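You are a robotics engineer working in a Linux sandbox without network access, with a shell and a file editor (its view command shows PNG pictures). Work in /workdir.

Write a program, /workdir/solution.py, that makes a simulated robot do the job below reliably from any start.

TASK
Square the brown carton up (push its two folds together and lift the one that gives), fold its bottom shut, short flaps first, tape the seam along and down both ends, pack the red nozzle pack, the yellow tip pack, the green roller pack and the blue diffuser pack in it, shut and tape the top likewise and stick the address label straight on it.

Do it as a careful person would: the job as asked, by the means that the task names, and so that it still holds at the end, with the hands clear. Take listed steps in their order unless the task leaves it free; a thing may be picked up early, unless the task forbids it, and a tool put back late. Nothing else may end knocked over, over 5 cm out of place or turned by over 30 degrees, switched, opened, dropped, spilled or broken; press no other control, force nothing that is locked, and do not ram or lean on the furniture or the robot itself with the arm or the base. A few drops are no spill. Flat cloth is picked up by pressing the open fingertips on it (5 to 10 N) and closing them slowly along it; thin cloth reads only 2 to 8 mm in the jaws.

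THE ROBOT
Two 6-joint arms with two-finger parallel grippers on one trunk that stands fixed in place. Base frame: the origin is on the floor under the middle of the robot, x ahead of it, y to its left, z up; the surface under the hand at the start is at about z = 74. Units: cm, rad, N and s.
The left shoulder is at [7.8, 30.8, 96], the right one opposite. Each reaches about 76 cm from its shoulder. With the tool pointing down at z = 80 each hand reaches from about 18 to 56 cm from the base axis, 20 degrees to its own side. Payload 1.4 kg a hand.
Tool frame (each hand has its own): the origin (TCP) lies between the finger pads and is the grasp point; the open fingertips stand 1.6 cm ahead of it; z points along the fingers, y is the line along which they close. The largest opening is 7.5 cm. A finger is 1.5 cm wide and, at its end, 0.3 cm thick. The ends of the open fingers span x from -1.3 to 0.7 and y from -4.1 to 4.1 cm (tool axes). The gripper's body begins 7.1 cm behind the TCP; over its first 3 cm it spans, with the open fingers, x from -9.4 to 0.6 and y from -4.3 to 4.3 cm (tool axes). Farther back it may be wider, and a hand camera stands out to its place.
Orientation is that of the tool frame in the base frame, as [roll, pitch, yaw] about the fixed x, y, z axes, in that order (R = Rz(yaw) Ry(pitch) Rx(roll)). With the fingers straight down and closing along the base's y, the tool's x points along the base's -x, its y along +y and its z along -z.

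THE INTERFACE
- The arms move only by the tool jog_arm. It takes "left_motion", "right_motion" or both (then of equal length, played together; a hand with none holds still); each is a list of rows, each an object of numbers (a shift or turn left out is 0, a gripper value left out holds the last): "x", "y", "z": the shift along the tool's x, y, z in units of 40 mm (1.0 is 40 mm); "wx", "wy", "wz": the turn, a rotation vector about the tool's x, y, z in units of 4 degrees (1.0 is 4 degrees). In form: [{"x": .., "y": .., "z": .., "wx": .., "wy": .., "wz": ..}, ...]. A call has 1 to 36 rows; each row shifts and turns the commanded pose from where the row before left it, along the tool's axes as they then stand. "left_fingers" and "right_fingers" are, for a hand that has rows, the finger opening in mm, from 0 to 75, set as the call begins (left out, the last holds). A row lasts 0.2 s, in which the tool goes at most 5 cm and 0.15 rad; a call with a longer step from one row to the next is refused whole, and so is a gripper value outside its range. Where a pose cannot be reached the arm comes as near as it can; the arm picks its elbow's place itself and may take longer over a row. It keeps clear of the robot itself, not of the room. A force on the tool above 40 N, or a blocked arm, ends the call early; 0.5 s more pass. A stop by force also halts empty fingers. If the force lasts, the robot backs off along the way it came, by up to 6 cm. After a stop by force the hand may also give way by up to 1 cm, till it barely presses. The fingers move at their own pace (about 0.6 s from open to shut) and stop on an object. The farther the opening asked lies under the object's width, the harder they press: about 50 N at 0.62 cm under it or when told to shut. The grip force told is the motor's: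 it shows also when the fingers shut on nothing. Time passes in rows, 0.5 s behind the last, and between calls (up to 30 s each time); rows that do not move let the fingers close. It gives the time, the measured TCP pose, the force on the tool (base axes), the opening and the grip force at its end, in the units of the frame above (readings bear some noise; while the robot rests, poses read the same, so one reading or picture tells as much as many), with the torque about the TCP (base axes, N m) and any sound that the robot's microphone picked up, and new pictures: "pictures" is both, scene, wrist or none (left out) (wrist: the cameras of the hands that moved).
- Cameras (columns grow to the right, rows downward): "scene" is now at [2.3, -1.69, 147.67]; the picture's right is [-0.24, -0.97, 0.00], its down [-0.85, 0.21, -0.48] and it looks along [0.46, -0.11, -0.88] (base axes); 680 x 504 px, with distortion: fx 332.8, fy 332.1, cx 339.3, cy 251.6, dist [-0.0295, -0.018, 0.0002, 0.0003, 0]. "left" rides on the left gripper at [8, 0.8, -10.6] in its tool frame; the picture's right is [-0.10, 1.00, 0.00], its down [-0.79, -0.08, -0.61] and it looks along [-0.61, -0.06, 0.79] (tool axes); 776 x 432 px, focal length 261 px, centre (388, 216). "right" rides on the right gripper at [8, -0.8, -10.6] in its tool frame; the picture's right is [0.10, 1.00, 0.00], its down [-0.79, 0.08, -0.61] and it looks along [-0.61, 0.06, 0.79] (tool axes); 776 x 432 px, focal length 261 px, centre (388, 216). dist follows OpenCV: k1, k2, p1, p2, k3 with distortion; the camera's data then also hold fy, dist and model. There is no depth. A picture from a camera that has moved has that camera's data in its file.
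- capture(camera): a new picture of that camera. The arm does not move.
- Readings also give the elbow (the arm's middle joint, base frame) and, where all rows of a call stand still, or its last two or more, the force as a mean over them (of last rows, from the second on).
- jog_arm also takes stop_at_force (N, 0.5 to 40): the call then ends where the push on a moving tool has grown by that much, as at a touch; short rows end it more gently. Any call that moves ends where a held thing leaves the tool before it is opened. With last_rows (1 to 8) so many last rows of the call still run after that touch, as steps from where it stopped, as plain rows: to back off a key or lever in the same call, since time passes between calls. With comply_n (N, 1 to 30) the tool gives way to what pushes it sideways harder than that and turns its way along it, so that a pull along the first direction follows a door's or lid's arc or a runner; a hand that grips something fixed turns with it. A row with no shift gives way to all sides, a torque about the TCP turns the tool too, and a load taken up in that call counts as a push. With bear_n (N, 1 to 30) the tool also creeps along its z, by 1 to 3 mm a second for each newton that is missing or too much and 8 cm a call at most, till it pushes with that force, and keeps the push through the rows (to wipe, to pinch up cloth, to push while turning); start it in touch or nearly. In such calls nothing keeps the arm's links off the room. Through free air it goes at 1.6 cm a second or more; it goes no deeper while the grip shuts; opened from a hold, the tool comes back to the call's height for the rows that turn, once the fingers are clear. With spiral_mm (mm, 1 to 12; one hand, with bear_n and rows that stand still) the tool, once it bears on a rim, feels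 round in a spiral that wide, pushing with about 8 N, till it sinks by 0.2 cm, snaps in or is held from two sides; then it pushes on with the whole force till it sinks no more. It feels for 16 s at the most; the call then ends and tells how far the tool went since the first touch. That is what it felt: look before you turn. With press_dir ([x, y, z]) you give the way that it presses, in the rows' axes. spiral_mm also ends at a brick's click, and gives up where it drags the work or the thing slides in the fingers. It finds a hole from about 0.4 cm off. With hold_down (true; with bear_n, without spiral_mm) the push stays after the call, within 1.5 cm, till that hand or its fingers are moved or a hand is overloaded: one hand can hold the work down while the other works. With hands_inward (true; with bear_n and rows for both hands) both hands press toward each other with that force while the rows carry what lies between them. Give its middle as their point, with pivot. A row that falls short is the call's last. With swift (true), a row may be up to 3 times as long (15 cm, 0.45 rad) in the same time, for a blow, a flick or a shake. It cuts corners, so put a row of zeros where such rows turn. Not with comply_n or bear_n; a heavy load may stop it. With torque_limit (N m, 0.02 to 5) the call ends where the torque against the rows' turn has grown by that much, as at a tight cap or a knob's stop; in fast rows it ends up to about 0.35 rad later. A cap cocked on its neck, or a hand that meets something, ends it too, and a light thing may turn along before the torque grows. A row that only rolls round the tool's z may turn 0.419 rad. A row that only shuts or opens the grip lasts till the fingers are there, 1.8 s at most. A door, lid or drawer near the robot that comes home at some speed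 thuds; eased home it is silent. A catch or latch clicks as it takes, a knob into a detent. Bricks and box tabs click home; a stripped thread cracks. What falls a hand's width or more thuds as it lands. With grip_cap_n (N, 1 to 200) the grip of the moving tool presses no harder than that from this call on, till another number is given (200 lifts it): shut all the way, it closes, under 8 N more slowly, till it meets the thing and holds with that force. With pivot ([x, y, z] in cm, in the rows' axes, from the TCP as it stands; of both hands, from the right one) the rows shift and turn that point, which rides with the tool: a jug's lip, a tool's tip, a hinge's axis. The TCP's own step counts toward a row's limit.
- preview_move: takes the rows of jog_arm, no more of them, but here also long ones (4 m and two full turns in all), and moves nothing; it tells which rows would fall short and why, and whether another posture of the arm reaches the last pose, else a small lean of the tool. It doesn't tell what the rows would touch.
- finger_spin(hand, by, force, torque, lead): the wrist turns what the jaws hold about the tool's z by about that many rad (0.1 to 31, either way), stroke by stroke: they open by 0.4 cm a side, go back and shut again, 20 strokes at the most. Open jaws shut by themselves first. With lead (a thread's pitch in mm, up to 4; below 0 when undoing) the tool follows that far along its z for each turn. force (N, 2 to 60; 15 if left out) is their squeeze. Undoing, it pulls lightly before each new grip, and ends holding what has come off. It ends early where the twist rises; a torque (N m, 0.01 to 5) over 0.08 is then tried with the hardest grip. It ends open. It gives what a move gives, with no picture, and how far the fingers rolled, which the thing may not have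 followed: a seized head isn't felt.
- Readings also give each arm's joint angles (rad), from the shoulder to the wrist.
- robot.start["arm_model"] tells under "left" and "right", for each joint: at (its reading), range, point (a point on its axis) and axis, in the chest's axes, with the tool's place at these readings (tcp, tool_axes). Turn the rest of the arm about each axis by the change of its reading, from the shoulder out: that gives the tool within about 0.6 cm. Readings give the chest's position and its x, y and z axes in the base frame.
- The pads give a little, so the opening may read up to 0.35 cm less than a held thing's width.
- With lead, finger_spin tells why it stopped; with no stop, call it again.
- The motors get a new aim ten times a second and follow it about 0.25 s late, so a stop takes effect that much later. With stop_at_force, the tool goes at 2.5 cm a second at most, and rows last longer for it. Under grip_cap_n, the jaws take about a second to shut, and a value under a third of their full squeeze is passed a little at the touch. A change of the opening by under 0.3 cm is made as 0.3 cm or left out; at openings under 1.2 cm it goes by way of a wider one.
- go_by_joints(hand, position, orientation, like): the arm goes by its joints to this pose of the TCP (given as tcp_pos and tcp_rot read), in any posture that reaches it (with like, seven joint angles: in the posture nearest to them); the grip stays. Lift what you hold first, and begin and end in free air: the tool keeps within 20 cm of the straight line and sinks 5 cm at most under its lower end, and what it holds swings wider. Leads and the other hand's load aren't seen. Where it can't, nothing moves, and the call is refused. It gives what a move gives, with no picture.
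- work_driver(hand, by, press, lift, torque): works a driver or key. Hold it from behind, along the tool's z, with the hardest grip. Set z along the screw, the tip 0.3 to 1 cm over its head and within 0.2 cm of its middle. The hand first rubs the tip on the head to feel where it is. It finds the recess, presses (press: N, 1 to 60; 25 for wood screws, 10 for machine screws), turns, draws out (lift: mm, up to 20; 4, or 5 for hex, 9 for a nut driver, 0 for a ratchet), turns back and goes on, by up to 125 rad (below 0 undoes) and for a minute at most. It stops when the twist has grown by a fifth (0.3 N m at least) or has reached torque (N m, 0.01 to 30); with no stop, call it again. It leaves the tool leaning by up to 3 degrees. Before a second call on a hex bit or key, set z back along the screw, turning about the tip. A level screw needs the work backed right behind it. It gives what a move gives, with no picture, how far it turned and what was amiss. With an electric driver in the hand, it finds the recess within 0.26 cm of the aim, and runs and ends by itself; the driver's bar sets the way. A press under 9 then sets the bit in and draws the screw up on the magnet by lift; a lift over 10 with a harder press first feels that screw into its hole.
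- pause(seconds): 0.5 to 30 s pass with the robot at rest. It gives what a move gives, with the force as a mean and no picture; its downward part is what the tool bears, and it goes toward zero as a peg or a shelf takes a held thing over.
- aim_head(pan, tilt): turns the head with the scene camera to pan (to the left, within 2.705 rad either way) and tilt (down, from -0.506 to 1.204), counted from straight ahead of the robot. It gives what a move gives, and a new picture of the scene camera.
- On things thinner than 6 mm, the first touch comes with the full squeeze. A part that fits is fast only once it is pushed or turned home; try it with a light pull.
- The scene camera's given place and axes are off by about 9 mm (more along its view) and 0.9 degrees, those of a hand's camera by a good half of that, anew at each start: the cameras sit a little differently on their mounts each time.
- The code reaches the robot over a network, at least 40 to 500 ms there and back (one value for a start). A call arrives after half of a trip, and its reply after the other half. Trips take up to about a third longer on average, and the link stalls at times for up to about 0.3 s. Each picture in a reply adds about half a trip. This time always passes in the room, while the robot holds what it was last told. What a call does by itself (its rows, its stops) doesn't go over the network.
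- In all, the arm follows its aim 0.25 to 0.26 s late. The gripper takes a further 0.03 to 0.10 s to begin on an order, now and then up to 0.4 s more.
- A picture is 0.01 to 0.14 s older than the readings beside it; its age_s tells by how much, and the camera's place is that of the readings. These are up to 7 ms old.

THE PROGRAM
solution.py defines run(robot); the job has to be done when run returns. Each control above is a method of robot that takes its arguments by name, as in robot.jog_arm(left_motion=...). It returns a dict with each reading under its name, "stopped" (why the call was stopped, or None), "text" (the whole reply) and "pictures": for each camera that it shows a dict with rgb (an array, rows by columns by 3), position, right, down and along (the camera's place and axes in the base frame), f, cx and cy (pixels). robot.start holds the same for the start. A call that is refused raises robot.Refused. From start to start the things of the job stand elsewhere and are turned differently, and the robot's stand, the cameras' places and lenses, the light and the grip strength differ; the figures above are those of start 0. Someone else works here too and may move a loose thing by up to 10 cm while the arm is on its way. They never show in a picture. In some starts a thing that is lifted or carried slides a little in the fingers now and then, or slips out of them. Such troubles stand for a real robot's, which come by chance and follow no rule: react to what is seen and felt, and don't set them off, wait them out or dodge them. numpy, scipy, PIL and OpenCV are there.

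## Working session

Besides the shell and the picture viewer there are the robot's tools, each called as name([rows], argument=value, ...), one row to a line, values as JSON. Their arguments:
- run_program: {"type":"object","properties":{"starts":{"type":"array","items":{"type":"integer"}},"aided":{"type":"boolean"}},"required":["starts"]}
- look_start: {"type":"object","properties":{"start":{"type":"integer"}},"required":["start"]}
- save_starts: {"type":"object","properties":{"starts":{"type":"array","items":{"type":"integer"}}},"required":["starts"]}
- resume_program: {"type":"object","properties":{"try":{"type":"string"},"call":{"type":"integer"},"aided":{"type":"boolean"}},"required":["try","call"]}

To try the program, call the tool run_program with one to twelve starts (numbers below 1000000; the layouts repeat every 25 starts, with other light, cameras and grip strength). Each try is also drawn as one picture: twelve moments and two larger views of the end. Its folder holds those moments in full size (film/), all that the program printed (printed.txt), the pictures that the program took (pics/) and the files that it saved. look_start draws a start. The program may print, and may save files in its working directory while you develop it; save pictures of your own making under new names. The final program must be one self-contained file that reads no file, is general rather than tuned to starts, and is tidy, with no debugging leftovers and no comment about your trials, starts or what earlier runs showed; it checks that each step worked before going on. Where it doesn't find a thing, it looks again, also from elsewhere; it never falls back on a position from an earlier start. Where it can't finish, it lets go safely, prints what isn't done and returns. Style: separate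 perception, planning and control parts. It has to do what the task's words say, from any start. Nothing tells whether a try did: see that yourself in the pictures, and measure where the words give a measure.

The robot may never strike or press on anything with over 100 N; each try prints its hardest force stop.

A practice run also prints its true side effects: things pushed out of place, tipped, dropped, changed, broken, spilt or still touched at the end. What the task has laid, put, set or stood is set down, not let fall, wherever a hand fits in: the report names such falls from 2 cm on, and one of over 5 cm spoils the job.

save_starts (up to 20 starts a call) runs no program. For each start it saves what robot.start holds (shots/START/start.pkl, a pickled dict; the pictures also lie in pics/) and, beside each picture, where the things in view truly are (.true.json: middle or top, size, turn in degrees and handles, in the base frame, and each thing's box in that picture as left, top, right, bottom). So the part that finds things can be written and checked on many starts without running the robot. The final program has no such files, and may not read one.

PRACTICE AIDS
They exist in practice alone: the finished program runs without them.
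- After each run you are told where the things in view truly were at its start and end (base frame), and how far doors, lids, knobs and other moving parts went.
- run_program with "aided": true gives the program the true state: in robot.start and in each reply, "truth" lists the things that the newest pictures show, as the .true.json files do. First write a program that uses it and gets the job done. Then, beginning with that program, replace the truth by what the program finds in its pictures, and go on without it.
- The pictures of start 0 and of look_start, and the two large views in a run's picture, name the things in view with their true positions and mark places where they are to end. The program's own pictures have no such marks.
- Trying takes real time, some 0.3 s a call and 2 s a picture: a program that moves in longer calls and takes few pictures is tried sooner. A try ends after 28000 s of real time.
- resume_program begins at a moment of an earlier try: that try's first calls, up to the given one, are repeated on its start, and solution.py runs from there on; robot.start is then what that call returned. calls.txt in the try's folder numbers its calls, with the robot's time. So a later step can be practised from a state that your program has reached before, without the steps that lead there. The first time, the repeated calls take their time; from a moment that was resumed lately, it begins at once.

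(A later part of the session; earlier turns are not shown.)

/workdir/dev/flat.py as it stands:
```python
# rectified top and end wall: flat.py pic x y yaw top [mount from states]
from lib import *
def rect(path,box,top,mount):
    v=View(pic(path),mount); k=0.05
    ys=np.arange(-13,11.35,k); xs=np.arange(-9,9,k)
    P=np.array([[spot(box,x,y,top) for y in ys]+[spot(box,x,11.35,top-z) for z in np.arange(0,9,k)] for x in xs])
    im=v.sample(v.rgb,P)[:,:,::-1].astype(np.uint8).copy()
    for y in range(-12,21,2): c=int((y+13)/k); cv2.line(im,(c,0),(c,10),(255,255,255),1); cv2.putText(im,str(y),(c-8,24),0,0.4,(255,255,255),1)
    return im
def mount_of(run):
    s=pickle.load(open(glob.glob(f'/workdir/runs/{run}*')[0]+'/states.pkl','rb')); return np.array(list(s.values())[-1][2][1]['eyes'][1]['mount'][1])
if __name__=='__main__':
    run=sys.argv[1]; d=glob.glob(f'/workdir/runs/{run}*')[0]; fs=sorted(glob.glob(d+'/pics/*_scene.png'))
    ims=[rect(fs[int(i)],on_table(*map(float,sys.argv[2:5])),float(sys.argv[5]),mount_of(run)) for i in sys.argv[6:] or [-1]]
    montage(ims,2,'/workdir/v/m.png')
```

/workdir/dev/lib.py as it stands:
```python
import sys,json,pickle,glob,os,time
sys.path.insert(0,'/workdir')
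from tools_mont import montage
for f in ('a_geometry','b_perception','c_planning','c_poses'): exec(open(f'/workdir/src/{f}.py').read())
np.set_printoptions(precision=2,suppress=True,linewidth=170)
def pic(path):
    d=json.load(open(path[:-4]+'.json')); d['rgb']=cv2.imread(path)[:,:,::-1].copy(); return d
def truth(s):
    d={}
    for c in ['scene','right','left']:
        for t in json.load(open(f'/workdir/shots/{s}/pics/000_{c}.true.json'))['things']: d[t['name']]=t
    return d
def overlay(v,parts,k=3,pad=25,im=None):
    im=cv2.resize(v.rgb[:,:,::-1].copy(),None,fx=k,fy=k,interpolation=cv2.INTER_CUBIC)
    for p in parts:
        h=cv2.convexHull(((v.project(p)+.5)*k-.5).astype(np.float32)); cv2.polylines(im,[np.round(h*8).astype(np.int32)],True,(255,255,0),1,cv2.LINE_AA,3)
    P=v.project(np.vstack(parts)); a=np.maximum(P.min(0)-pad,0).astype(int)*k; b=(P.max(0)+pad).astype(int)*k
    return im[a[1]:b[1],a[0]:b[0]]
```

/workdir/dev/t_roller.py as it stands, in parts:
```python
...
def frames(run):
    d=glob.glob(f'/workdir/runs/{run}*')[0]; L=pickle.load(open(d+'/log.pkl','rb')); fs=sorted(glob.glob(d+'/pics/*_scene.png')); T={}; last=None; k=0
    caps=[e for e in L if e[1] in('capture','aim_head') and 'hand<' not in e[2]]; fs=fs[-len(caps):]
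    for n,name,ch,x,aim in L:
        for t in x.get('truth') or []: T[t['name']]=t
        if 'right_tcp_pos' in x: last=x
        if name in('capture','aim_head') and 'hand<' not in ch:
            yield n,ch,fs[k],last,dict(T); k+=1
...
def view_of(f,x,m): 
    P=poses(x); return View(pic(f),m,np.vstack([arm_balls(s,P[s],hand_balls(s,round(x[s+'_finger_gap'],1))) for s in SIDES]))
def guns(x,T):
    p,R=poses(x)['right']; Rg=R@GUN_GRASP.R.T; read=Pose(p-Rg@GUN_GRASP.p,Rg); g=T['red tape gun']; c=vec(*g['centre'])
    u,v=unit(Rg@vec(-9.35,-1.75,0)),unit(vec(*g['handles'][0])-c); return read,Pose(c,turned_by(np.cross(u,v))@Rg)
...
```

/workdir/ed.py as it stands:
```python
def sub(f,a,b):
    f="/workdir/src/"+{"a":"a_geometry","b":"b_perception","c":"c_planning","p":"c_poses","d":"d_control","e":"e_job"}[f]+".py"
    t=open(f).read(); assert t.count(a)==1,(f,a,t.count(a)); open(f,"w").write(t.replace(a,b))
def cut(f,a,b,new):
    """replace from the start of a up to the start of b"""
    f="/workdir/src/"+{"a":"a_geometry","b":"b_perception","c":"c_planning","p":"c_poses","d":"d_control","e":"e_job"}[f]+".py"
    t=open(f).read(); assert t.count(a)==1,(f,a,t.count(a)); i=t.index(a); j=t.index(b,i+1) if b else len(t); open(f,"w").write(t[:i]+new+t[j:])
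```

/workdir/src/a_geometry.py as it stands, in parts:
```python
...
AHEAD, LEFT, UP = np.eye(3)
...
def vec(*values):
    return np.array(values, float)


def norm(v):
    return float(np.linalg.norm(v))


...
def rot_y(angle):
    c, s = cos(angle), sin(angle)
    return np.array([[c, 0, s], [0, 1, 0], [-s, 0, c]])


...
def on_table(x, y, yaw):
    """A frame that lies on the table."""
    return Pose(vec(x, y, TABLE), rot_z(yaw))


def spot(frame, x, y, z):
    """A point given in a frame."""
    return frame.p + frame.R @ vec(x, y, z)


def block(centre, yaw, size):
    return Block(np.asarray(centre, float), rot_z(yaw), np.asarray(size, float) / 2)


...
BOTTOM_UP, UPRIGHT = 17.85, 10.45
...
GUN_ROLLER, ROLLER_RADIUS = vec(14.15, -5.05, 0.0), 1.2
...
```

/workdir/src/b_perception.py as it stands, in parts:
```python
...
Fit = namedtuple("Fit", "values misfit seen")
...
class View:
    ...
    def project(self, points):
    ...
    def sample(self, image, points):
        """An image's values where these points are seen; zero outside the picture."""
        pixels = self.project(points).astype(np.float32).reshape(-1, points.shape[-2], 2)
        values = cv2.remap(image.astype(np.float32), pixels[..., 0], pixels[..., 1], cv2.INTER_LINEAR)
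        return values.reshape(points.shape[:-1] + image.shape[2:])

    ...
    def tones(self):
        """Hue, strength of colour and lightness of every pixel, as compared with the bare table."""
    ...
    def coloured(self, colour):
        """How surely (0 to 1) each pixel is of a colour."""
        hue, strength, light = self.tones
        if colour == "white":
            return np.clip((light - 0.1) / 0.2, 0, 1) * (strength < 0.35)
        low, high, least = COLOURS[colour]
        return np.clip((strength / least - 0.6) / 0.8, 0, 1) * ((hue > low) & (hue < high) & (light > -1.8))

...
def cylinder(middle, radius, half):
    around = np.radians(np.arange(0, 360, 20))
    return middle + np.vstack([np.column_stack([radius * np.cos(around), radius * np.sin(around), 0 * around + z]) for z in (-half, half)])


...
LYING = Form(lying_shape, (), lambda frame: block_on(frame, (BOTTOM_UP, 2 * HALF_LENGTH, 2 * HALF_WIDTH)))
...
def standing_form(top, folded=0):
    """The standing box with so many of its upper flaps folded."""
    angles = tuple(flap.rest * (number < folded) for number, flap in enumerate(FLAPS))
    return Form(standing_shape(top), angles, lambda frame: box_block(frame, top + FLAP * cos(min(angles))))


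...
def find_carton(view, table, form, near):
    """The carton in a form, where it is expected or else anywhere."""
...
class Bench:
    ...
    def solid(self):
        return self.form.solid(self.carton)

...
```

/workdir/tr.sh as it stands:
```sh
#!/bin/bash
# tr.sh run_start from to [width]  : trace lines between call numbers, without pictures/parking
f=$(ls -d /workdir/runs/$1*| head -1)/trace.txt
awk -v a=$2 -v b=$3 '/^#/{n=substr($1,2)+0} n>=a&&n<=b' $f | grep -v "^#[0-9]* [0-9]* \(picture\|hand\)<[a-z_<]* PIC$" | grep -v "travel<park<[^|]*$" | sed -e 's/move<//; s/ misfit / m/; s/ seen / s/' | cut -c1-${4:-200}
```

```bash
cd /workdir; grep -n "===\|TROUBLE\|FAILED" runs/080_start3/trace.txt runs/075_start*/trace.txt | cut -c1-170
```

```text
runs/080_start3/trace.txt:1:=== STEP 5 laying it over at call 182
runs/080_start3/trace.txt:19:=== STEP 6 standing it upright at call 194
runs/080_start3/trace.txt:29:=== STEP 7 packing the red pack at call 200
runs/080_start3/trace.txt:38:TROUBLE a finger has landed on the red pack @ take_pack < pack
runs/080_start3/trace.txt:69:=== STEP 8 packing the yellow pack at call 226
runs/080_start3/trace.txt:85:=== STEP 9 packing the green pack at call 239
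runs/080_start3/trace.txt:102:=== STEP 10 packing the blue pack at call 253
runs/080_start3/trace.txt:119:=== STEP 11 folding its top shut at call 267
runs/080_start3/trace.txt:133:TROUBLE a short flap is not folded @ fold_short_flaps < attempt
runs/080_start3/trace.txt:161:TROUBLE a short flap is not folded @ fold_short_flaps < attempt
runs/080_start3/trace.txt:189:TROUBLE a short flap is not folded @ fold_short_flaps < attempt
runs/080_start3/trace.txt:219:TROUBLE a short flap is not folded @ fold_short_flaps < attempt
runs/080_start3/trace.txt:222:FAILED folding its top shut: a short flap is not folded
runs/075_start1/trace.txt:1:=== STEP 0 finding the things at call 0
runs/075_start1/trace.txt:20:=== STEP 1 squaring the carton up at call 10
runs/075_start1/trace.txt:25:TROUBLE the red pack has moved @ see_pack_below < take_pack
runs/075_start1/trace.txt:84:=== STEP 2 standing it bottom up at call 58
runs/075_start1/trace.txt:94:=== STEP 3 folding its bottom shut at call 65
runs/075_start1/trace.txt:132:=== STEP 4 taping its bottom at call 94
runs/075_start1/trace.txt:175:TROUBLE a move was stopped: stopped in row 10 (right hand): the arm was blocked; the commanded pose is now the measured one @ send < <genexp
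runs/075_start1/trace.txt:177:TROUBLE a move was stopped: stopped in row 2 (left hand): the held thing left the tool; the commanded pose is now the measured one @ send < 
runs/075_start1/trace.txt:187:FAILED taping its bottom: a move was stopped: stopped in row 2 (left hand): the held thing left the tool; the commanded pose is now the meas
runs/075_start2/trace.txt:1:=== STEP 0 finding the things at call 0
runs/075_start2/trace.txt:20:=== STEP 1 squaring the carton up at call 10
runs/075_start2/trace.txt:64:=== STEP 2 standing it bottom up at call 47
runs/075_start2/trace.txt:74:TROUBLE the box has not rolled as it should @ roll_box < attempt
runs/075_start2/trace.txt:104:TROUBLE the box has not rolled as it should @ roll_box < attempt
runs/075_start2/trace.txt:126:=== STEP 3 folding its bottom shut at call 82
runs/075_start2/trace.txt:156:=== STEP 4 taping its bottom at call 105
runs/075_start2/trace.txt:201:TROUBLE a move was stopped: stopped in row 5 (left hand): the force on the tool passed its limit at 40 N (the readings are from after the st
runs/075_start2/trace.txt:224:TROUBLE the carton is not seen as it should be @ see_carton < attempt
runs/075_start2/trace.txt:227:FAILED taping its bottom: the carton is not seen as it should be
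runs/075_start3/trace.txt:1:=== STEP 0 finding the things at call 0
runs/075_start3/trace.txt:20:=== STEP 1 squaring the carton up at call 10
runs/075_start3/trace.txt:75:=== STEP 2 standing it bottom up at call 57
runs/075_start3/trace.txt:84:=== STEP 3 folding its bottom shut at call 63
runs/075_start3/trace.txt:106:TROUBLE a long flap is not folded @ fold_long_flap < attempt
runs/075_start3/trace.txt:137:=== STEP 4 taping its bottom at call 99
runs/075_start3/trace.txt:228:=== STEP 5 laying it over at call 182
runs/075_start5/trace.txt:1:=== STEP 0 finding the things at call 0
runs/075_start5/trace.txt:20:=== STEP 1 squaring the carton up at call 10
runs/075_start5/trace.txt:66:=== STEP 2 standing it bottom up at call 49
runs/075_start5/trace.txt:75:=== STEP 3 folding its bottom shut at call 55
runs/075_start5/trace.txt:108:TROUBLE the carton has moved @ approach < fold_long_flap
runs/075_start5/trace.txt:130:=== STEP 4 taping its bottom at call 92
runs/075_start5/trace.txt:136:TROUBLE the carton has moved @ approach < squeeze_along
runs/075_start5/trace.txt:171:TROUBLE the carton is not seen as it should be @ see_carton < approach
runs/075_start5/trace.txt:188:TROUBLE the carton is not seen as it should be @ see_carton < attempt
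runs/075_start5/trace.txt:191:FAILED taping its bottom: the carton is not seen as it should be
```

```bash
cd /workdir/dev; cat > t_face2.py <<'EOF'
from t_roller import *
def stats(v,pts):
    l=v.sample(v.tones[2],pts); s=v.sample(v.tones[1],pts); h=v.sample(v.hidden,pts)<0.5
    return 'light %s str %s hid %.1f'%(np.percentile(l,[15,50,85]),np.percentile(s,[15,50,85]),1-h.mean())
for run,ns in (('080_start3',(188,194,200)),('075_start3',(10,57,63,72,99)),('075_start1',(10,58,61,65)),('075_start2',(10,47,50,54,82)),('075_start5',(10,49,55))):
    m=mount_of(run)
    for n,ch,f,x,T in frames(run):
        if n in ns:
            v=view_of(f,x,m); C=T['brown carton']
            card=cv2.morphologyEx((v.coloured("card") > 0.5).astype(np.uint8), cv2.MORPH_OPEN, np.ones((3, 3)))
            cnt,names,st,_=cv2.connectedComponentsWithStats(card); c=v.project(vec(*C['centre'])).astype(int)
            k=1+np.argmax([st[i,4]*(abs(st[i,0]+st[i,2]/2-c[0])<60)*(abs(st[i,1]+st[i,3]/2-c[1])<60) for i in range(1,cnt)])
            l=v.tones[2][names==k]
            print(run,n,np.round(C['centre']),round(C['tilt']),st[k,4],np.percentile(l,[5,20,35,50,65,80,95]))
EOF
python3 t_face2.py
```

```text
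080_start3 188 [35. -4. 87.] 90 10325 [-0.75 -0.65 -0.47 -0.06  0.03  0.09  0.16]
080_start3 194 [45. -4. 90.] 180 10494 [-1.06 -0.35  0.07  0.12  0.16  0.18  0.2 ]
080_start3 200 [51. -4. 79.] 90 10107 [-0.79 -0.63 -0.56 -0.51 -0.44 -0.33 -0.1 ]
075_start3 10 [ 39. -20.  74.] 0 14119 [-0.07  0.    0.02  0.03  0.03  0.04  0.06]
075_start3 57 [ 39. -20.  74.] 0 13193 [-0.95 -0.13  0.12  0.14  0.15  0.17  0.2 ]
075_start3 63 [35. -4. 87.] 90 13448 [-0.74 -0.6  -0.55 -0.51 -0.47 -0.41 -0.32]
075_start3 72 [36. -4. 87.] 90 12682 [-0.75 -0.63 -0.59 -0.56 -0.44 -0.25 -0.  ]
075_start3 99 [36. -4. 87.] 90 6875 [-0.94 -0.81 -0.73 -0.67 -0.47 -0.17  0.02]
075_start1 10 [ 52. -12.  74.] 0 11518 [-0.11 -0.05 -0.04 -0.03 -0.02 -0.    0.03]
075_start1 58 [ 52. -12.  74.] 0 13622 [-0.97 -0.25  0.09  0.11  0.12  0.13  0.15]
075_start1 61 [ 52. -12.  74.] 0 13632 [-1.02 -0.31  0.07  0.08  0.09  0.1   0.12]
075_start1 65 [36. -1. 87.] 90 13238 [-0.8  -0.7  -0.64 -0.56 -0.49 -0.4  -0.31]
075_start2 10 [ 46. -16.  74.] 0 15508 [-0.1  -0.03 -0.02 -0.01  0.    0.02  0.05]
075_start2 47 [ 42. -10.  74.] 0 17694 [-0.85 -0.13  0.11  0.13  0.14  0.16  0.18]
075_start2 50 [ 42. -10.  74.] 0 17732 [-0.89 -0.2   0.08  0.1   0.11  0.12  0.14]
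075_start2 54 [34. -2. 87.] 90 17500 [-0.75 -0.59 -0.54 -0.49 -0.44 -0.37 -0.28]
075_start2 82 [34. -3. 87.] 90 17641 [-0.71 -0.55 -0.5  -0.45 -0.4  -0.34 -0.26]
075_start5 10 [ 43. -13.  74.] 0 13543 [-0.1  -0.04 -0.02 -0.01  0.01  0.03  0.05]
075_start5 49 [40. -2. 74.] 0 14525 [-0.78 -0.24  0.05  0.09  0.11  0.13  0.17]
075_start5 55 [39. -6. 74.] 1 15539 [-0.65 -0.41  0.05  0.12  0.15  0.18  0.2 ]
```

```bash
cd /workdir/dev; grep XX ../runs/082_start3/trace.txt | cut -c1-150; python3 t_roller.py; cat xt.py | head -30
```

```text
XX (-14.549999999999999, 12.850000000000001, -10) [ -0.2 -15.   12.8] -8.193316321308297
XX (-14.549999999999999, 12.850000000000001, -10) [  0.  -14.8  12.9] -8.168120073113332
XX (-12.549999999999999, 12.850000000000001, -10, (5.0, 0.0)) [ -0.1 -12.3  12.9] -9.02531712662808
XX (-12.549999999999999, 12.850000000000001, -10, (5.0, 0.0)) [  0.  -12.3  12.9] -7.683694511546999
XX (-12.549999999999999, 15.150000000000002, -10, (4.0, 0.0)) [  0.  -12.3  14.9] -7.3647207440381495
XX (-12.549999999999999, 17.150000000000002, -10, (4.0, 0.0)) [  0.1 -12.4  16.8] -6.856199860427253
XX (-12.549999999999999, np.float64(17.85), -10, (3.5, 0.0)) [  0.2 -12.1  18. ] -7.175118446908976
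XX (-12.549999999999999, np.float64(18.25), -10, (3.5, 0.0)) [  0.4 -10.7  19. ] -9.157811708880375
XX (-10.0, 19.05, -10, (0.0, -6.0)) [-0.2 -8.6 19.2] -9.022297916560555
XX (-8.0, 19.05, -7, (0.0, -6.0)) [-0.4 -7.9 19.2] -3.80340520995882
XX (-6.0, 19.05, -4, (0.0, -6.0)) [-0.1 -6.  19.2] -0.7267874433714434
XX (-4.0, 19.05, 0, (0.0, -6.0)) [ 0.1 -3.9 19.1] 3.3557611818293935
XX (-2.0, 19.05, 7, (0.0, -6.0)) [-0.3 -1.7 19.1] 9.942053404299925
XX (0.0, 19.05, 15, (0.0, -6.0)) [ 0.   0.2 19.1] 18.89558002715474
XX (2.0, 19.05, 25, (0.0, -6.0)) [ 0.   1.8 19.2] 29.9610136806092
XX (4.0, 19.05, 35, (0.0, -6.0)) [-0.1  4.4 19.1] 39.75234103984725
XX (6.0, 19.05, 44, (0.0, -6.0)) [-0.3  6.3 19. ] 48.88970810997319
XX (7.5, 19.05, 52, (0.0, -6.0)) [ 0.3  7.7 19.1] 57.609169230317626
XX (9.3, 19.05, 52, (0.0, -6.0)) [-0.1  9.4 19. ] 57.80073833140456
XX (11.0, 19.05, 52, (0.0, -6.0)) [-0.4 10.9 19.2] 58.84087193511567
XX (np.float64(12.0), 19.05, 52, (0.0, -5.0)) [ 0.1 13.3 16.7] 55.61004748445848
XX (np.float64(12.813199932533747), 15.250000000000002, 52, (-1.0, 0.0)) [ 0.5 12.9 15.5] 58.54986237793047
XX (12.549999999999999, 14.850000000000001, 52, (-5.0, 0.0)) [ 0.4 12.9 15.3] 59.00654792586086
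XX (12.549999999999999, 13.05, 52, (-5.0, 0.0)) [ 0.2 12.8 13.5] 58.896674574399505
XX (12.549999999999999, 11.350000000000001, 52, (-5.0, 0.0)) [ 0.  12.9 11.7] 58.33381678258124
XX (12.549999999999999, 11.350000000000001, 42, (-4.0, 0.0)) [ 0.1 12.9 11.3] 47.74590020694507
XX (12.549999999999999, 11.350000000000001, 34, (-4.0, 0.0)) [ 0.2 12.9 11.6] 40.327391509084585
XX (16.049999999999997, 12.350000000000001, 34) [-0.2 16.  12.3] 39.6736172810406
def true_roller(job, px, box):
    job.robot_capture = px.capture(camera="scene")
    g = px.T["gun"]; c = vec(*g["centre"]); Rg = job.arms.pose("right").R @ GUN_GRASP.R.T
    u, v = unit(Rg @ vec(-9.35, -1.75, 0)), unit(vec(*g["handles"][0]) - c); G = turned_by(np.cross(u, v)) @ Rg
    ax = box.R.T @ G[:, 0]
    return box.R.T @ (c + G @ GUN_ROLLER - box.p), np.degrees(np.arctan2(-ax[1], -ax[2]))
def true_roller_now(job, px, box):
    g = px.T["gun"]; c = vec(*g["centre"]); Rg = job.arms.pose("right").R @ GUN_GRASP.R.T
    u, v = unit(Rg @ vec(-9.35, -1.75, 0)), unit(vec(*g["handles"][0]) - c); G = turned_by(np.cross(u, v)) @ Rg
    ax = box.R.T @ G[:, 0]
    return box.R.T @ (c + G @ GUN_ROLLER - box.p), np.degrees(np.arctan2(-ax[1], -ax[2]))
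```

View /workdir/v/m.png

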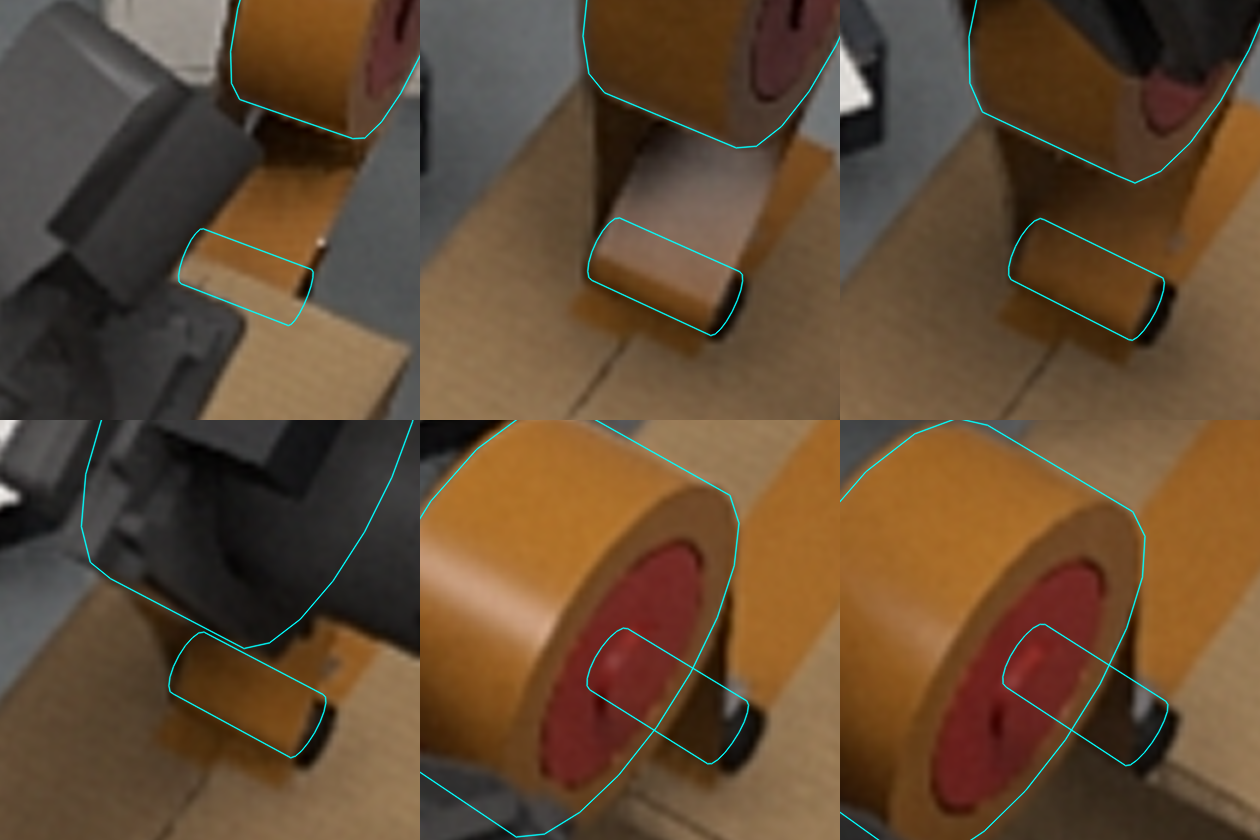

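```bash
cd /workdir; python3 - <<'EOF'
from ed import sub,cut
sub('b','def taped_share(view, box, top):','''def find_roller_end(view, box, place):
    """The roller on the box's top, near a place in the box's frame, by its black end; the values tell how far it is off."""
    disc = cylinder(np.zeros(3), 0.7, 0.0)[:18:2] @ rot_y(90).T
    offsets = np.array([(x, y, 0.0) for x in np.arange(-2.5, 2.55, 0.1) for y in np.arange(-1.6, 1.7, 0.2)])
    black = np.clip(-view.tones[2] - 0.6, 0, 1) * (view.tones[1] < 0.6)
    on, beyond = (view.sample(black, box.p + (place + offsets[:, None] + disc - AHEAD * out) @ box.R.T).mean(axis=1) for out in (2.6, 3.6))
    contrast = on - beyond - 0.03 * np.linalg.norm(offsets, axis=1)
    return Fit(offsets[contrast.argmax()], beyond[contrast.argmax()], on[contrast.argmax()])


def top_face(view, solid):
    """What the top of a box shows: its "open" inside, a "taped" seam or "plain" card."""
    _, strength, light = view.tones
    lines = np.array([[solid.centre + solid.R @ (solid.half * (x, y, 1)) for y in np.linspace(-0.7, 0.7, 15)] for x in np.linspace(-0.7, 0.7, 15)])
    if np.median(view.sample(light, lines)) < -0.25:
        return "open"
    strips = np.median(view.sample(strength, lines), axis=1)
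    return "taped" if np.sort(strips)[-3] > 1.3 * np.sort(strips)[3] else "plain"


def taped_share(view, box, top):''')
EOF
cd dev; cat > t_cap.py <<'EOF'
from t_roller import *
m=mount_of('082'); box=on_table(44.35,-7.9,57)
for i,(n,ch,f,x,T) in enumerate(frames('082')):
    v=view_of(f,x,m); read,true=guns(x,T); P=box.R.T@(spot(true,*GUN_ROLLER)-box.p)
    if not 8<=i<=20: continue
    out=[]
    for off in ((0,0,0),(1.2,0.5,0),(-1.2,-0.7,0.2)):
        fit=find_roller_end(v,box,P+vec(*off)); out.append('%s m%.2f s%.2f'%((fit.values+off)[:2],fit.misfit,fit.seen))
    print(i,P,*out)
for run,ns in (('080_start3',(188,194,200)),('075_start3',(57,63)),('075_start1',(61,65)),('075_start2',(50,54)),('075_start5',(49,55))):
    m=mount_of(run)
    for n,ch,f,x,T in frames(run):
        if n in ns:
            v=view_of(f,x,m); C=T['brown carton']; table=block((70,-20,74),0,(100,130,0)); o=[]
            for form in (LYING,standing_form(BOTTOM_UP),standing_form(UPRIGHT)):
                fit=find_carton(v,table,form,on_table(*C['centre'][:2],0)); o.append('%s %.2f %s'%(fit.values[:3],fit.misfit,top_face(v,form.solid(on_table(*fit.values[:3])))))
            print(run,n,*o,sep=' | ')
EOF
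python3 t_cap.py
```

```text
8 [-0.19 -8.63 19.16] [-0.1 -0.2] m0.00 s0.41 [-0.1 -0.3] m0.00 s0.43 [-0.1 -0.1] m0.00 s0.42
9 [-0.38 -7.94 19.16] [0.1 0.2] m0.00 s0.72 [0.1 0.1] m0.00 s0.70 [0.  0.5] m0.00 s0.72
10 [-0.1  -6.   19.16] [0.3 1.6] m0.00 s0.27 [0.6 2.1] m0.03 s0.32 [0.3 0.9] m0.00 s0.21
11 [ 0.14 -3.94 19.11] [ 0.3 -0.2] m0.01 s0.31 [ 0.3 -0.1] m0.02 s0.32 [0.3 0.1] m0.04 s0.34
12 [-0.29 -1.67 19.14] [-0.2  0.2] m0.00 s0.44 [-0.2  0.3] m0.00 s0.51 [-0.3  0.5] m0.00 s0.46
13 [ 0.04  0.21 19.12] [-0.3  0.2] m0.00 s0.63 [-0.3  0.3] m0.00 s0.62 [-0.4  0.5] m0.00 s0.61
14 [ 0.03  1.82 19.16] [-0.3 -0.2] m0.00 s0.54 [-0.3 -0.1] m0.00 s0.56 [-0.3 -0.1] m0.00 s0.54
15 [-0.14  4.44 19.13] [-0.9  1.4] m0.21 s1.00 [-0.8  1.3] m0.22 s1.00 [-0.7  0.9] m0.31 s0.98
16 [-0.27  6.32 19.03] [ 0. -0.] m0.00 s0.00 [3.5 0.1] m0.00 s0.10 [-1.2 -0.7] m0.00 s0.00
17 [ 0.27  7.74 19.08] [-0.3  0.2] m0.00 s0.96 [-0.3  0.1] m0.00 s0.96 [-0.4  0.3] m0.00 s0.97
18 [-0.1   9.45 19.01] [-0.4  0.2] m0.00 s0.96 [-0.4  0.1] m0.00 s0.97 [-0.4  0.3] m0.00 s0.96
19 [-0.4  10.86 19.19] [-0.3  0.4] m0.00 s0.98 [-0.2  0.3] m0.00 s0.97 [-0.3  0.5] m0.00 s0.99
20 [ 0.12 13.3  16.67] [-0.4  0.4] m0.40 s0.99 [-0.4  0.5] m0.38 s0.99 [-0.5  0.5] m0.40 s0.99
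080_start3 | 188 | [44.36 -4.21 -1.31] 0.02 taped | [43.22 -4.03 -2.03] 0.02 taped | [43.24 -4.51 -1.93] 0.02 taped
080_start3 | 194 | [41.08 -4.41  2.97] 0.02 plain | [40.27 -4.47  2.58] 0.03 taped | [40.38 -4.26  2.63] 0.01 plain
080_start3 | 200 | [44.14 -4.18  1.38] 0.02 open | [43.66 -4.05  2.44] 0.02 open | [44.05 -3.64  2.27] 0.01 open
075_start3 | 57 | [ 39.6  -10.81   1.88] 0.08 plain | [ 38.18 -10.02   2.5 ] 0.02 plain | [ 39.01 -11.6    1.81] 0.06 plain
075_start3 | 63 | [44.05 -3.33  4.08] 0.06 open | [43.11 -3.78 -0.45] 0.02 open | [43.05 -3.19  4.6 ] 0.04 open
075_start1 | 61 | [46.7  -9.07 -0.49] 0.03 plain | [42.14 -9.23  0.52] 0.04 plain | [46.15 -9.23 -0.04] 0.03 plain
075_start1 | 65 | [ 45.26  -3.53 -20.55] 0.05 open | [ 44.19  -3.28 -19.55] 0.03 open | [ 44.24  -3.26 -20.7 ] 0.03 open
075_start2 | 50 | [ 38.58 -10.46   1.97] 0.09 plain | [ 37.17 -10.4    2.35] 0.04 plain | [ 37.63 -10.55   2.54] 0.10 plain
075_start2 | 54 | [ 43.    -4.84 -19.1 ] 0.04 open | [ 42.36  -3.87 -12.25] 0.03 open | [ 42.01  -4.68 -20.07] 0.02 open
075_start5 | 49 | [37.06 -1.83 -3.48] 0.13 plain | [35.19 -1.65 -3.31] 0.05 plain | [35.76 -1.56 -2.14] 0.11 plain
075_start5 | 55 | [ 43.96 -89.27  89.66] 0.05 plain | [33.59 -8.32 -4.91] 0.03 plain | [34.97 -7.74 -4.41] 0.11 plain
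```

```bash
cd /workdir; grep -v "PIC$" runs/082_start3/trace.txt | grep -v XX | cut -c1-130 | head -50; echo; ./tr.sh 075_start1 96 140 170 | cut -c1-190
```

```text
=== STEP 0 experiment at call 136
#137 394 experiment | C=[40.1 -14.4 86.6],-33,t90 | red=[63.9 27.3 75.5],-44,t0 | yellow=[41.1 30. 75.4],-179,t0 | green=[51. 27.9
#138 396 move<go<_go<tape_first_end R[62.1 -17.9 106.4] F[3 0 -3] g2.2 | gun=[63.3 -19.1 100. ],177,t85
#139 398 picture<scene<_go<tape_first_end PIC | label feeder=[69.1 6. 77.7],-67,t0
#140 399 move<go<_go<tape_first_end R[62.1 -17.6 106.4] F[4 -1 -3] g2.2
#142 403 move<go<_go<tape_first_end R[60. -16.2 106.3] F[10 -3 -3] g2.2 HEARD rip | gun=[61.3 -17.6 100. ],174,t85
#144 405 move<go<_go<tape_first_end R[59.6 -16. 106.5] F[7 -4 -3] g2.2
#146 407 move<go<_go<tape_first_end R[59.6 -15.7 108.5] F[2 -3 -5] g2.2 HEARD rip | gun=[61. -17.3 102.2],179,t85
#148 409 move<go<_go<tape_first_end R[59.6 -15.8 110.5] F[4 -3 -5] g2.2 HEARD rip | gun=[61. -17.3 104.2],179,t86
#150 411 move<go<_go<tape_first_end R[59.4 -15.7 111.6] F[10 -3 -1] g2.2 | gun=[60.8 -17.2 105.3],179,t86
#152 413 move<go<_go<tape_first_end R[58.8 -15.4 112.3] F[1 -1 -1] g2.2 | gun=[60.1 -16.6 106.1],170,t86
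#154 415 move<go<_go<roll R[57.1 -14.7 112.4] F[-3 0 0] g2.2 HEARD rip | gun=[58.1 -15.8 106.3],177,t85
#156 417 move<go<_go<roll R[55. -13.3 112.9] F[4 -1 4] g2.2 | gun=[56.4 -14.9 106.9],-163,t85
#158 420 move<go<_go<roll R[52.7 -11.4 113.2] F[5 -1 3] g2.2 HEARD rip | gun=[54.3 -13.2 107.2],-133,t85
#160 422 move<go<_go<roll R[49.9 -9.4 113.4] F[2 1 4] g2.2 HEARD rip | gun=[51.8 -11.4 107.5],-88,t85
#162 427 move<lift_left_hand<tape_seam<experiment L[39.5 -3.7 97.1] F[-1 -1 -1] g4.0
#163 432 move<travel<tape_seam<experiment L[42. 38. 98.2] F[-1 -1 -1] g0.0
#164 435 move<go<_go<roll R[46. -6.9 113.5] F[2 0 2] g2.2 HEARD rip, rip | gun=[48.4 -9.4 107.9],-62,t85
#166 438 move<go<_go<roll R[42.1 -4. 113.3] F[3 1 1] g2.2 HEARD rip | gun=[45. -6.9 108.1],-50,t85
#168 441 move<go<_go<roll R[37.7 -1.1 112.4] F[2 0 1] g2.2 HEARD rip | gun=[41.2 -4.5 107.9],-44,t85
#170 444 move<go<_go<roll R[33. 1.9 110.9] F[1 1 3] g2.2 HEARD rip | gun=[36.9 -1.8 107.2],-42,t85
#172 447 move<go<_go<roll R[29.3 4.4 109. ] F[1 3 2] g2.2 HEARD rip | gun=[33.5 0.4 106.1],-41,t85
#174 450 move<go<_go<roll R[26.4 6.5 107. ] F[0 -1 2] g2.2 HEARD rip | gun=[30.9 2.5 104.9],-40,t85
#176 454 move<travel<tape_seam<experiment L[49.1 -4.9 96.2] F[-7 4 -3] g0.0
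#177 457 move<tape_seam<experiment L[49.1 -5.2 93.5] F[4 -2 9] g0.0
#178 459 move<tape_seam<experiment L[49.3 -5.1 93.2] F[2 -3 16] g0.0
#179 460 move<go<_go<roll R[24.7 7.1 106.9] F[1 -1 1] g2.2 HEARD rip | gun=[29.2 3.1 104.8],-40,t85
#181 463 move<go<_go<roll R[23.4 8. 106.8] F[0 0 1] g2.2 | gun=[27.8 3.9 104.8],-40,t85
#183 465 move<go<_go<tape_second_end R[22.3 9.2 105.3] F[1 0 -3] g2.2 | gun=[26.7 5.2 103.1],-40,t84
#185 467 move<go<_go<tape_second_end R[22. 9.5 103.3] F[0 -3 -3] g2.2 | gun=[26.4 5.5 101.2],-39,t85
#187 469 move<go<_go<tape_second_end R[22. 9. 102.9] F[-3 4 -3] g2.2 HEARD rip
#189 471 move<go<_go<tape_second_end R[21.9 8.7 101.1] F[-3 2 -2] g2.2 HEARD rip | gun=[26.1 5. 99.1],-38,t86
#191 473 move<go<_go<tape_second_end R[21.8 8.5 99.6] F[-5 2 -1] g2.2 | gun=[26. 4.8 97.5],-37,t87
#193 476 move<go<_go<tape_second_end R[24. 7.2 101.7] F[-2 3 -5] g2.2 | gun=[28. 3.6 98.5],-38,t86
#195 479 move<go<_go<tape_second_end R[25.8 6.2 103.4] F[-4 2 -5] g2.2 HEARD snap | gun=[29.6 2.8 99.6],-38,t86
#197 482 move<go<_go<tape_second_end R[23. 7.8 104.3] F[0 -1 -4] g2.2 | gun=[27. 4.1 100.4],-40,t86
DONE

#96 252 travel<approach<squeeze_along L[55.1 9.9 86.9] F[8 0 -1] g0.0 R[41.1 -17.5 86.7] F[-1 1 -3] g0.0
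    find_carton  [ 48.7  -4.3 -26.4  95.1  95.6  54.3  42.5] m0.02 s0.96
#98 260 squeeze_along<shift_box<tape L[40.1 2.1 87.8] F[-7 9 2] g0.0 R[57.5 -14.9 87.8] F[3 -5 1] g0.0 | C=[44.1 -10.6 86.6],-46,t90 | th=89 | rB=87
#99 261 squeeze_along<shift_box<tape L[39.3 1.1 87.8] F[-6 6 1] g0.0 R[58.2 -14.3 87.9] F[2 -4 2] g0.0 | C=[44.6 -11.2 86.6],-41,t90
#100 263 squeeze_along<shift_box<tape L[35.7 2.4 86.6] F[1 -1 -1] g0.0 R[59.9 -15.7 86.2] F[0 0 0] g0.0
    find_carton  [49.4 -5.6 51.6 92.9 98.7 48.2 42. ] m0.01 s0.86
#102 271 travel<reach_for_gun<tow_gun L[19.9 49.6 97.7] F[-2 -4 -2] g0.0 R[41.2 -57.4 82.8] F[2 -1 0] g0.0
#103 272 settle<reach_for_gun<tow_gun R[41.1 -57.5 82.3] F[-1 1 0] g5.9
#105 274 tow_gun<take_gun<tape R[41.2 -58.1 77.3] F[0 0 0] g5.9
#106 276 grip<tow_gun<take_gun R[41. -57.7 77.2] F[0 0 2] g2.2 | gun=[53.9 -54.1 76.9],12,t1
#107 278 tow_gun<take_gun<tape R[44.5 -63.2 77.8] F[-2 3 0] g2.2 | gun=[55.2 -55.5 77.1],31,t4
#108 279 settle<tow_gun<take_gun R[44.5 -63.3 77.5] F[-3 4 0] g2.2
#109 279 tow_gun<take_gun<tape R[44.5 -63.3 77.5] F[6 -6 -1] g2.2
#110 281 grip<tow_gun<take_gun R[44.5 -63.1 77.5] F[1 -2 0] g5.0 | gun=[55.2 -55.6 76.9],31,t0
#111 282 tow_gun<take_gun<tape R[44.6 -63.3 82.3] F[4 -4 -1] g5.0
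    find_gun  [ 55.2 -55.8  30.6] m0.02 s0.95
#114 290 travel<reach_for_gun<take_gun R[51.1 -60.1 83.7] F[2 -1 0] g0.0
#115 290 settle<reach_for_gun<take_gun R[51.2 -60.2 83.1] F[2 -2 0] g6.0
#117 292 take_gun<tape R[51.2 -60.3 76. ] F[-4 3 1] g6.0
#118 294 grip<take_gun<tape R[51.2 -60.2 75.9] F[0 0 1] g2.2
#119 296 take_gun<tape R[51.4 -60.4 84.3] F[2 -2 -5] g2.2 | gun=[55.5 -56.1 84.8],32,t3
    find_carton  [49.6 -5.8 51.5 90.1 90.3 61.8 42.6] m0.02 s0.95
#121 304 travel<tape R[68.7 -27.1 112.7] F[-8 1 -7] g2.2 | gun=[69.6 -27.5 107.2],42,t106 | carton leaflet=[94.9 -25. 87.3],-90,t0
#122 306 travel<tape R[69.2 -20.9 103.4] F[-4 0 -5] g2.2 | gun=[69.2 -21.6 102.8],107,t95
#123 307 go<tape R[69.5 -20.9 104.3] F[5 0 -4] g2.2 | gun=[68.8 -21.6 100.7],120,t94
    find_roller  [ 3.8 -0.1  1.2 -6.9] m0.10 s0.82
#125 313 travel<hold_flaps<tape L[46.4 -3.5 99.2] F[-5 4 -3] g0.0 | gun=[67.8 -21.5 97.6],136,t91
#126 314 settle<hold_flaps<tape L[46.5 -3.5 99.3] F[-1 0 0] g7.5 | C=[44.7 -9.9 86.6],-43,t90
#127 317 hold_flaps<tape L[44.8 -2.9 93.8] F[3 -2 5] g7.5 | C=[45.4 -8.1 86.6],-46,t90
#128 319 hold_flaps<tape L[44.5 -3. 93.2] F[0 0 16] g7.5 | lB=97
#129 321 hold_flaps<tape L[43.6 -3.4 92.4] F[-4 4 23] g7.5 | C=[44.6 -8.9 86.6],-46,t90 | lB=100 | fT=8
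#130 323 grip<hold_flaps<tape L[43.1 -3.9 92.6] F[-1 2 24] g4.1 | C=[45.2 -8.3 86.6],-45,t89 | fB=41 | lB=95 | fT=2
#131 326 go<tape_first_end<tape R[65. -19.6 103.4] F[-5 1 -6] g2.2 STOPPED stopped in row 10 (right hand): the arm was blocked; the commanded pose is now the measured one
TROUBLE a move was stopped: stopped in row 10 (right hand): the arm was blocked; the commanded pose is now the measured one @ send < <genexpr>
#132 327 free_hands L[43.4 -4.5 93.8] F[0 0 0] g4.0 R[64.2 -19.9 100.3] F[0 -1 -5] g2.2 STOPPED stopped in row 2 (left hand): the held thing left the tool; the commanded 
TROUBLE a move was stopped: stopped in row 2 (left hand): the held thing left the tool; the commanded pose is now the measured one @ send < <genexpr>
#133 328 free_hands L[43.4 -4.5 93.8] F[0 1 0] g4.0 R[64.1 -19.9 100.1] F[-7 0 -6] g2.2
#134 333 travel<park<free_hands L[24. 51.1 100. ] F[2 -4 4] g0.3 HEARD thud | C=[30.1 48.7 90. ],47,t136 | red=[15.8 45.7 1.5],35,t180 | green=[37.2 37.7 75.6],14,t0 | fB
#135 341 travel<put_gun<free_hands R[52.5 -63.3 90.4] F[0 -1 -4] g2.2 | gun=[56.1 -59. 93. ],33,t20
#136 342 travel<put_gun<free_hands R[54.1 -59.8 85.1] F[4 -4 -3] g2.2 | gun=[58.9 -55.9 88.1],33,t9
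#137 343 put_gun<free_hands R[54.9 -60.2 80.8] F[-7 7 -3] g2.2 | gun=[58.7 -55.7 82.1],33,t8
#138 347 put_gun<free_hands R[54.1 -60.2 76.3] F[6 -7 -2] g2.2 | gun=[58.2 -55.7 77.1],32,t4
#139 348 grip<let_go<put_gun R[54.7 -59.9 76.6] F[0 -1 -1] g6.0 | gun=[58.4 -55.9 76.9],33,t0
#140 350 put_gun<free_hands R[54.7 -59.9 84. ] F[4 -3 0] g6.0
```

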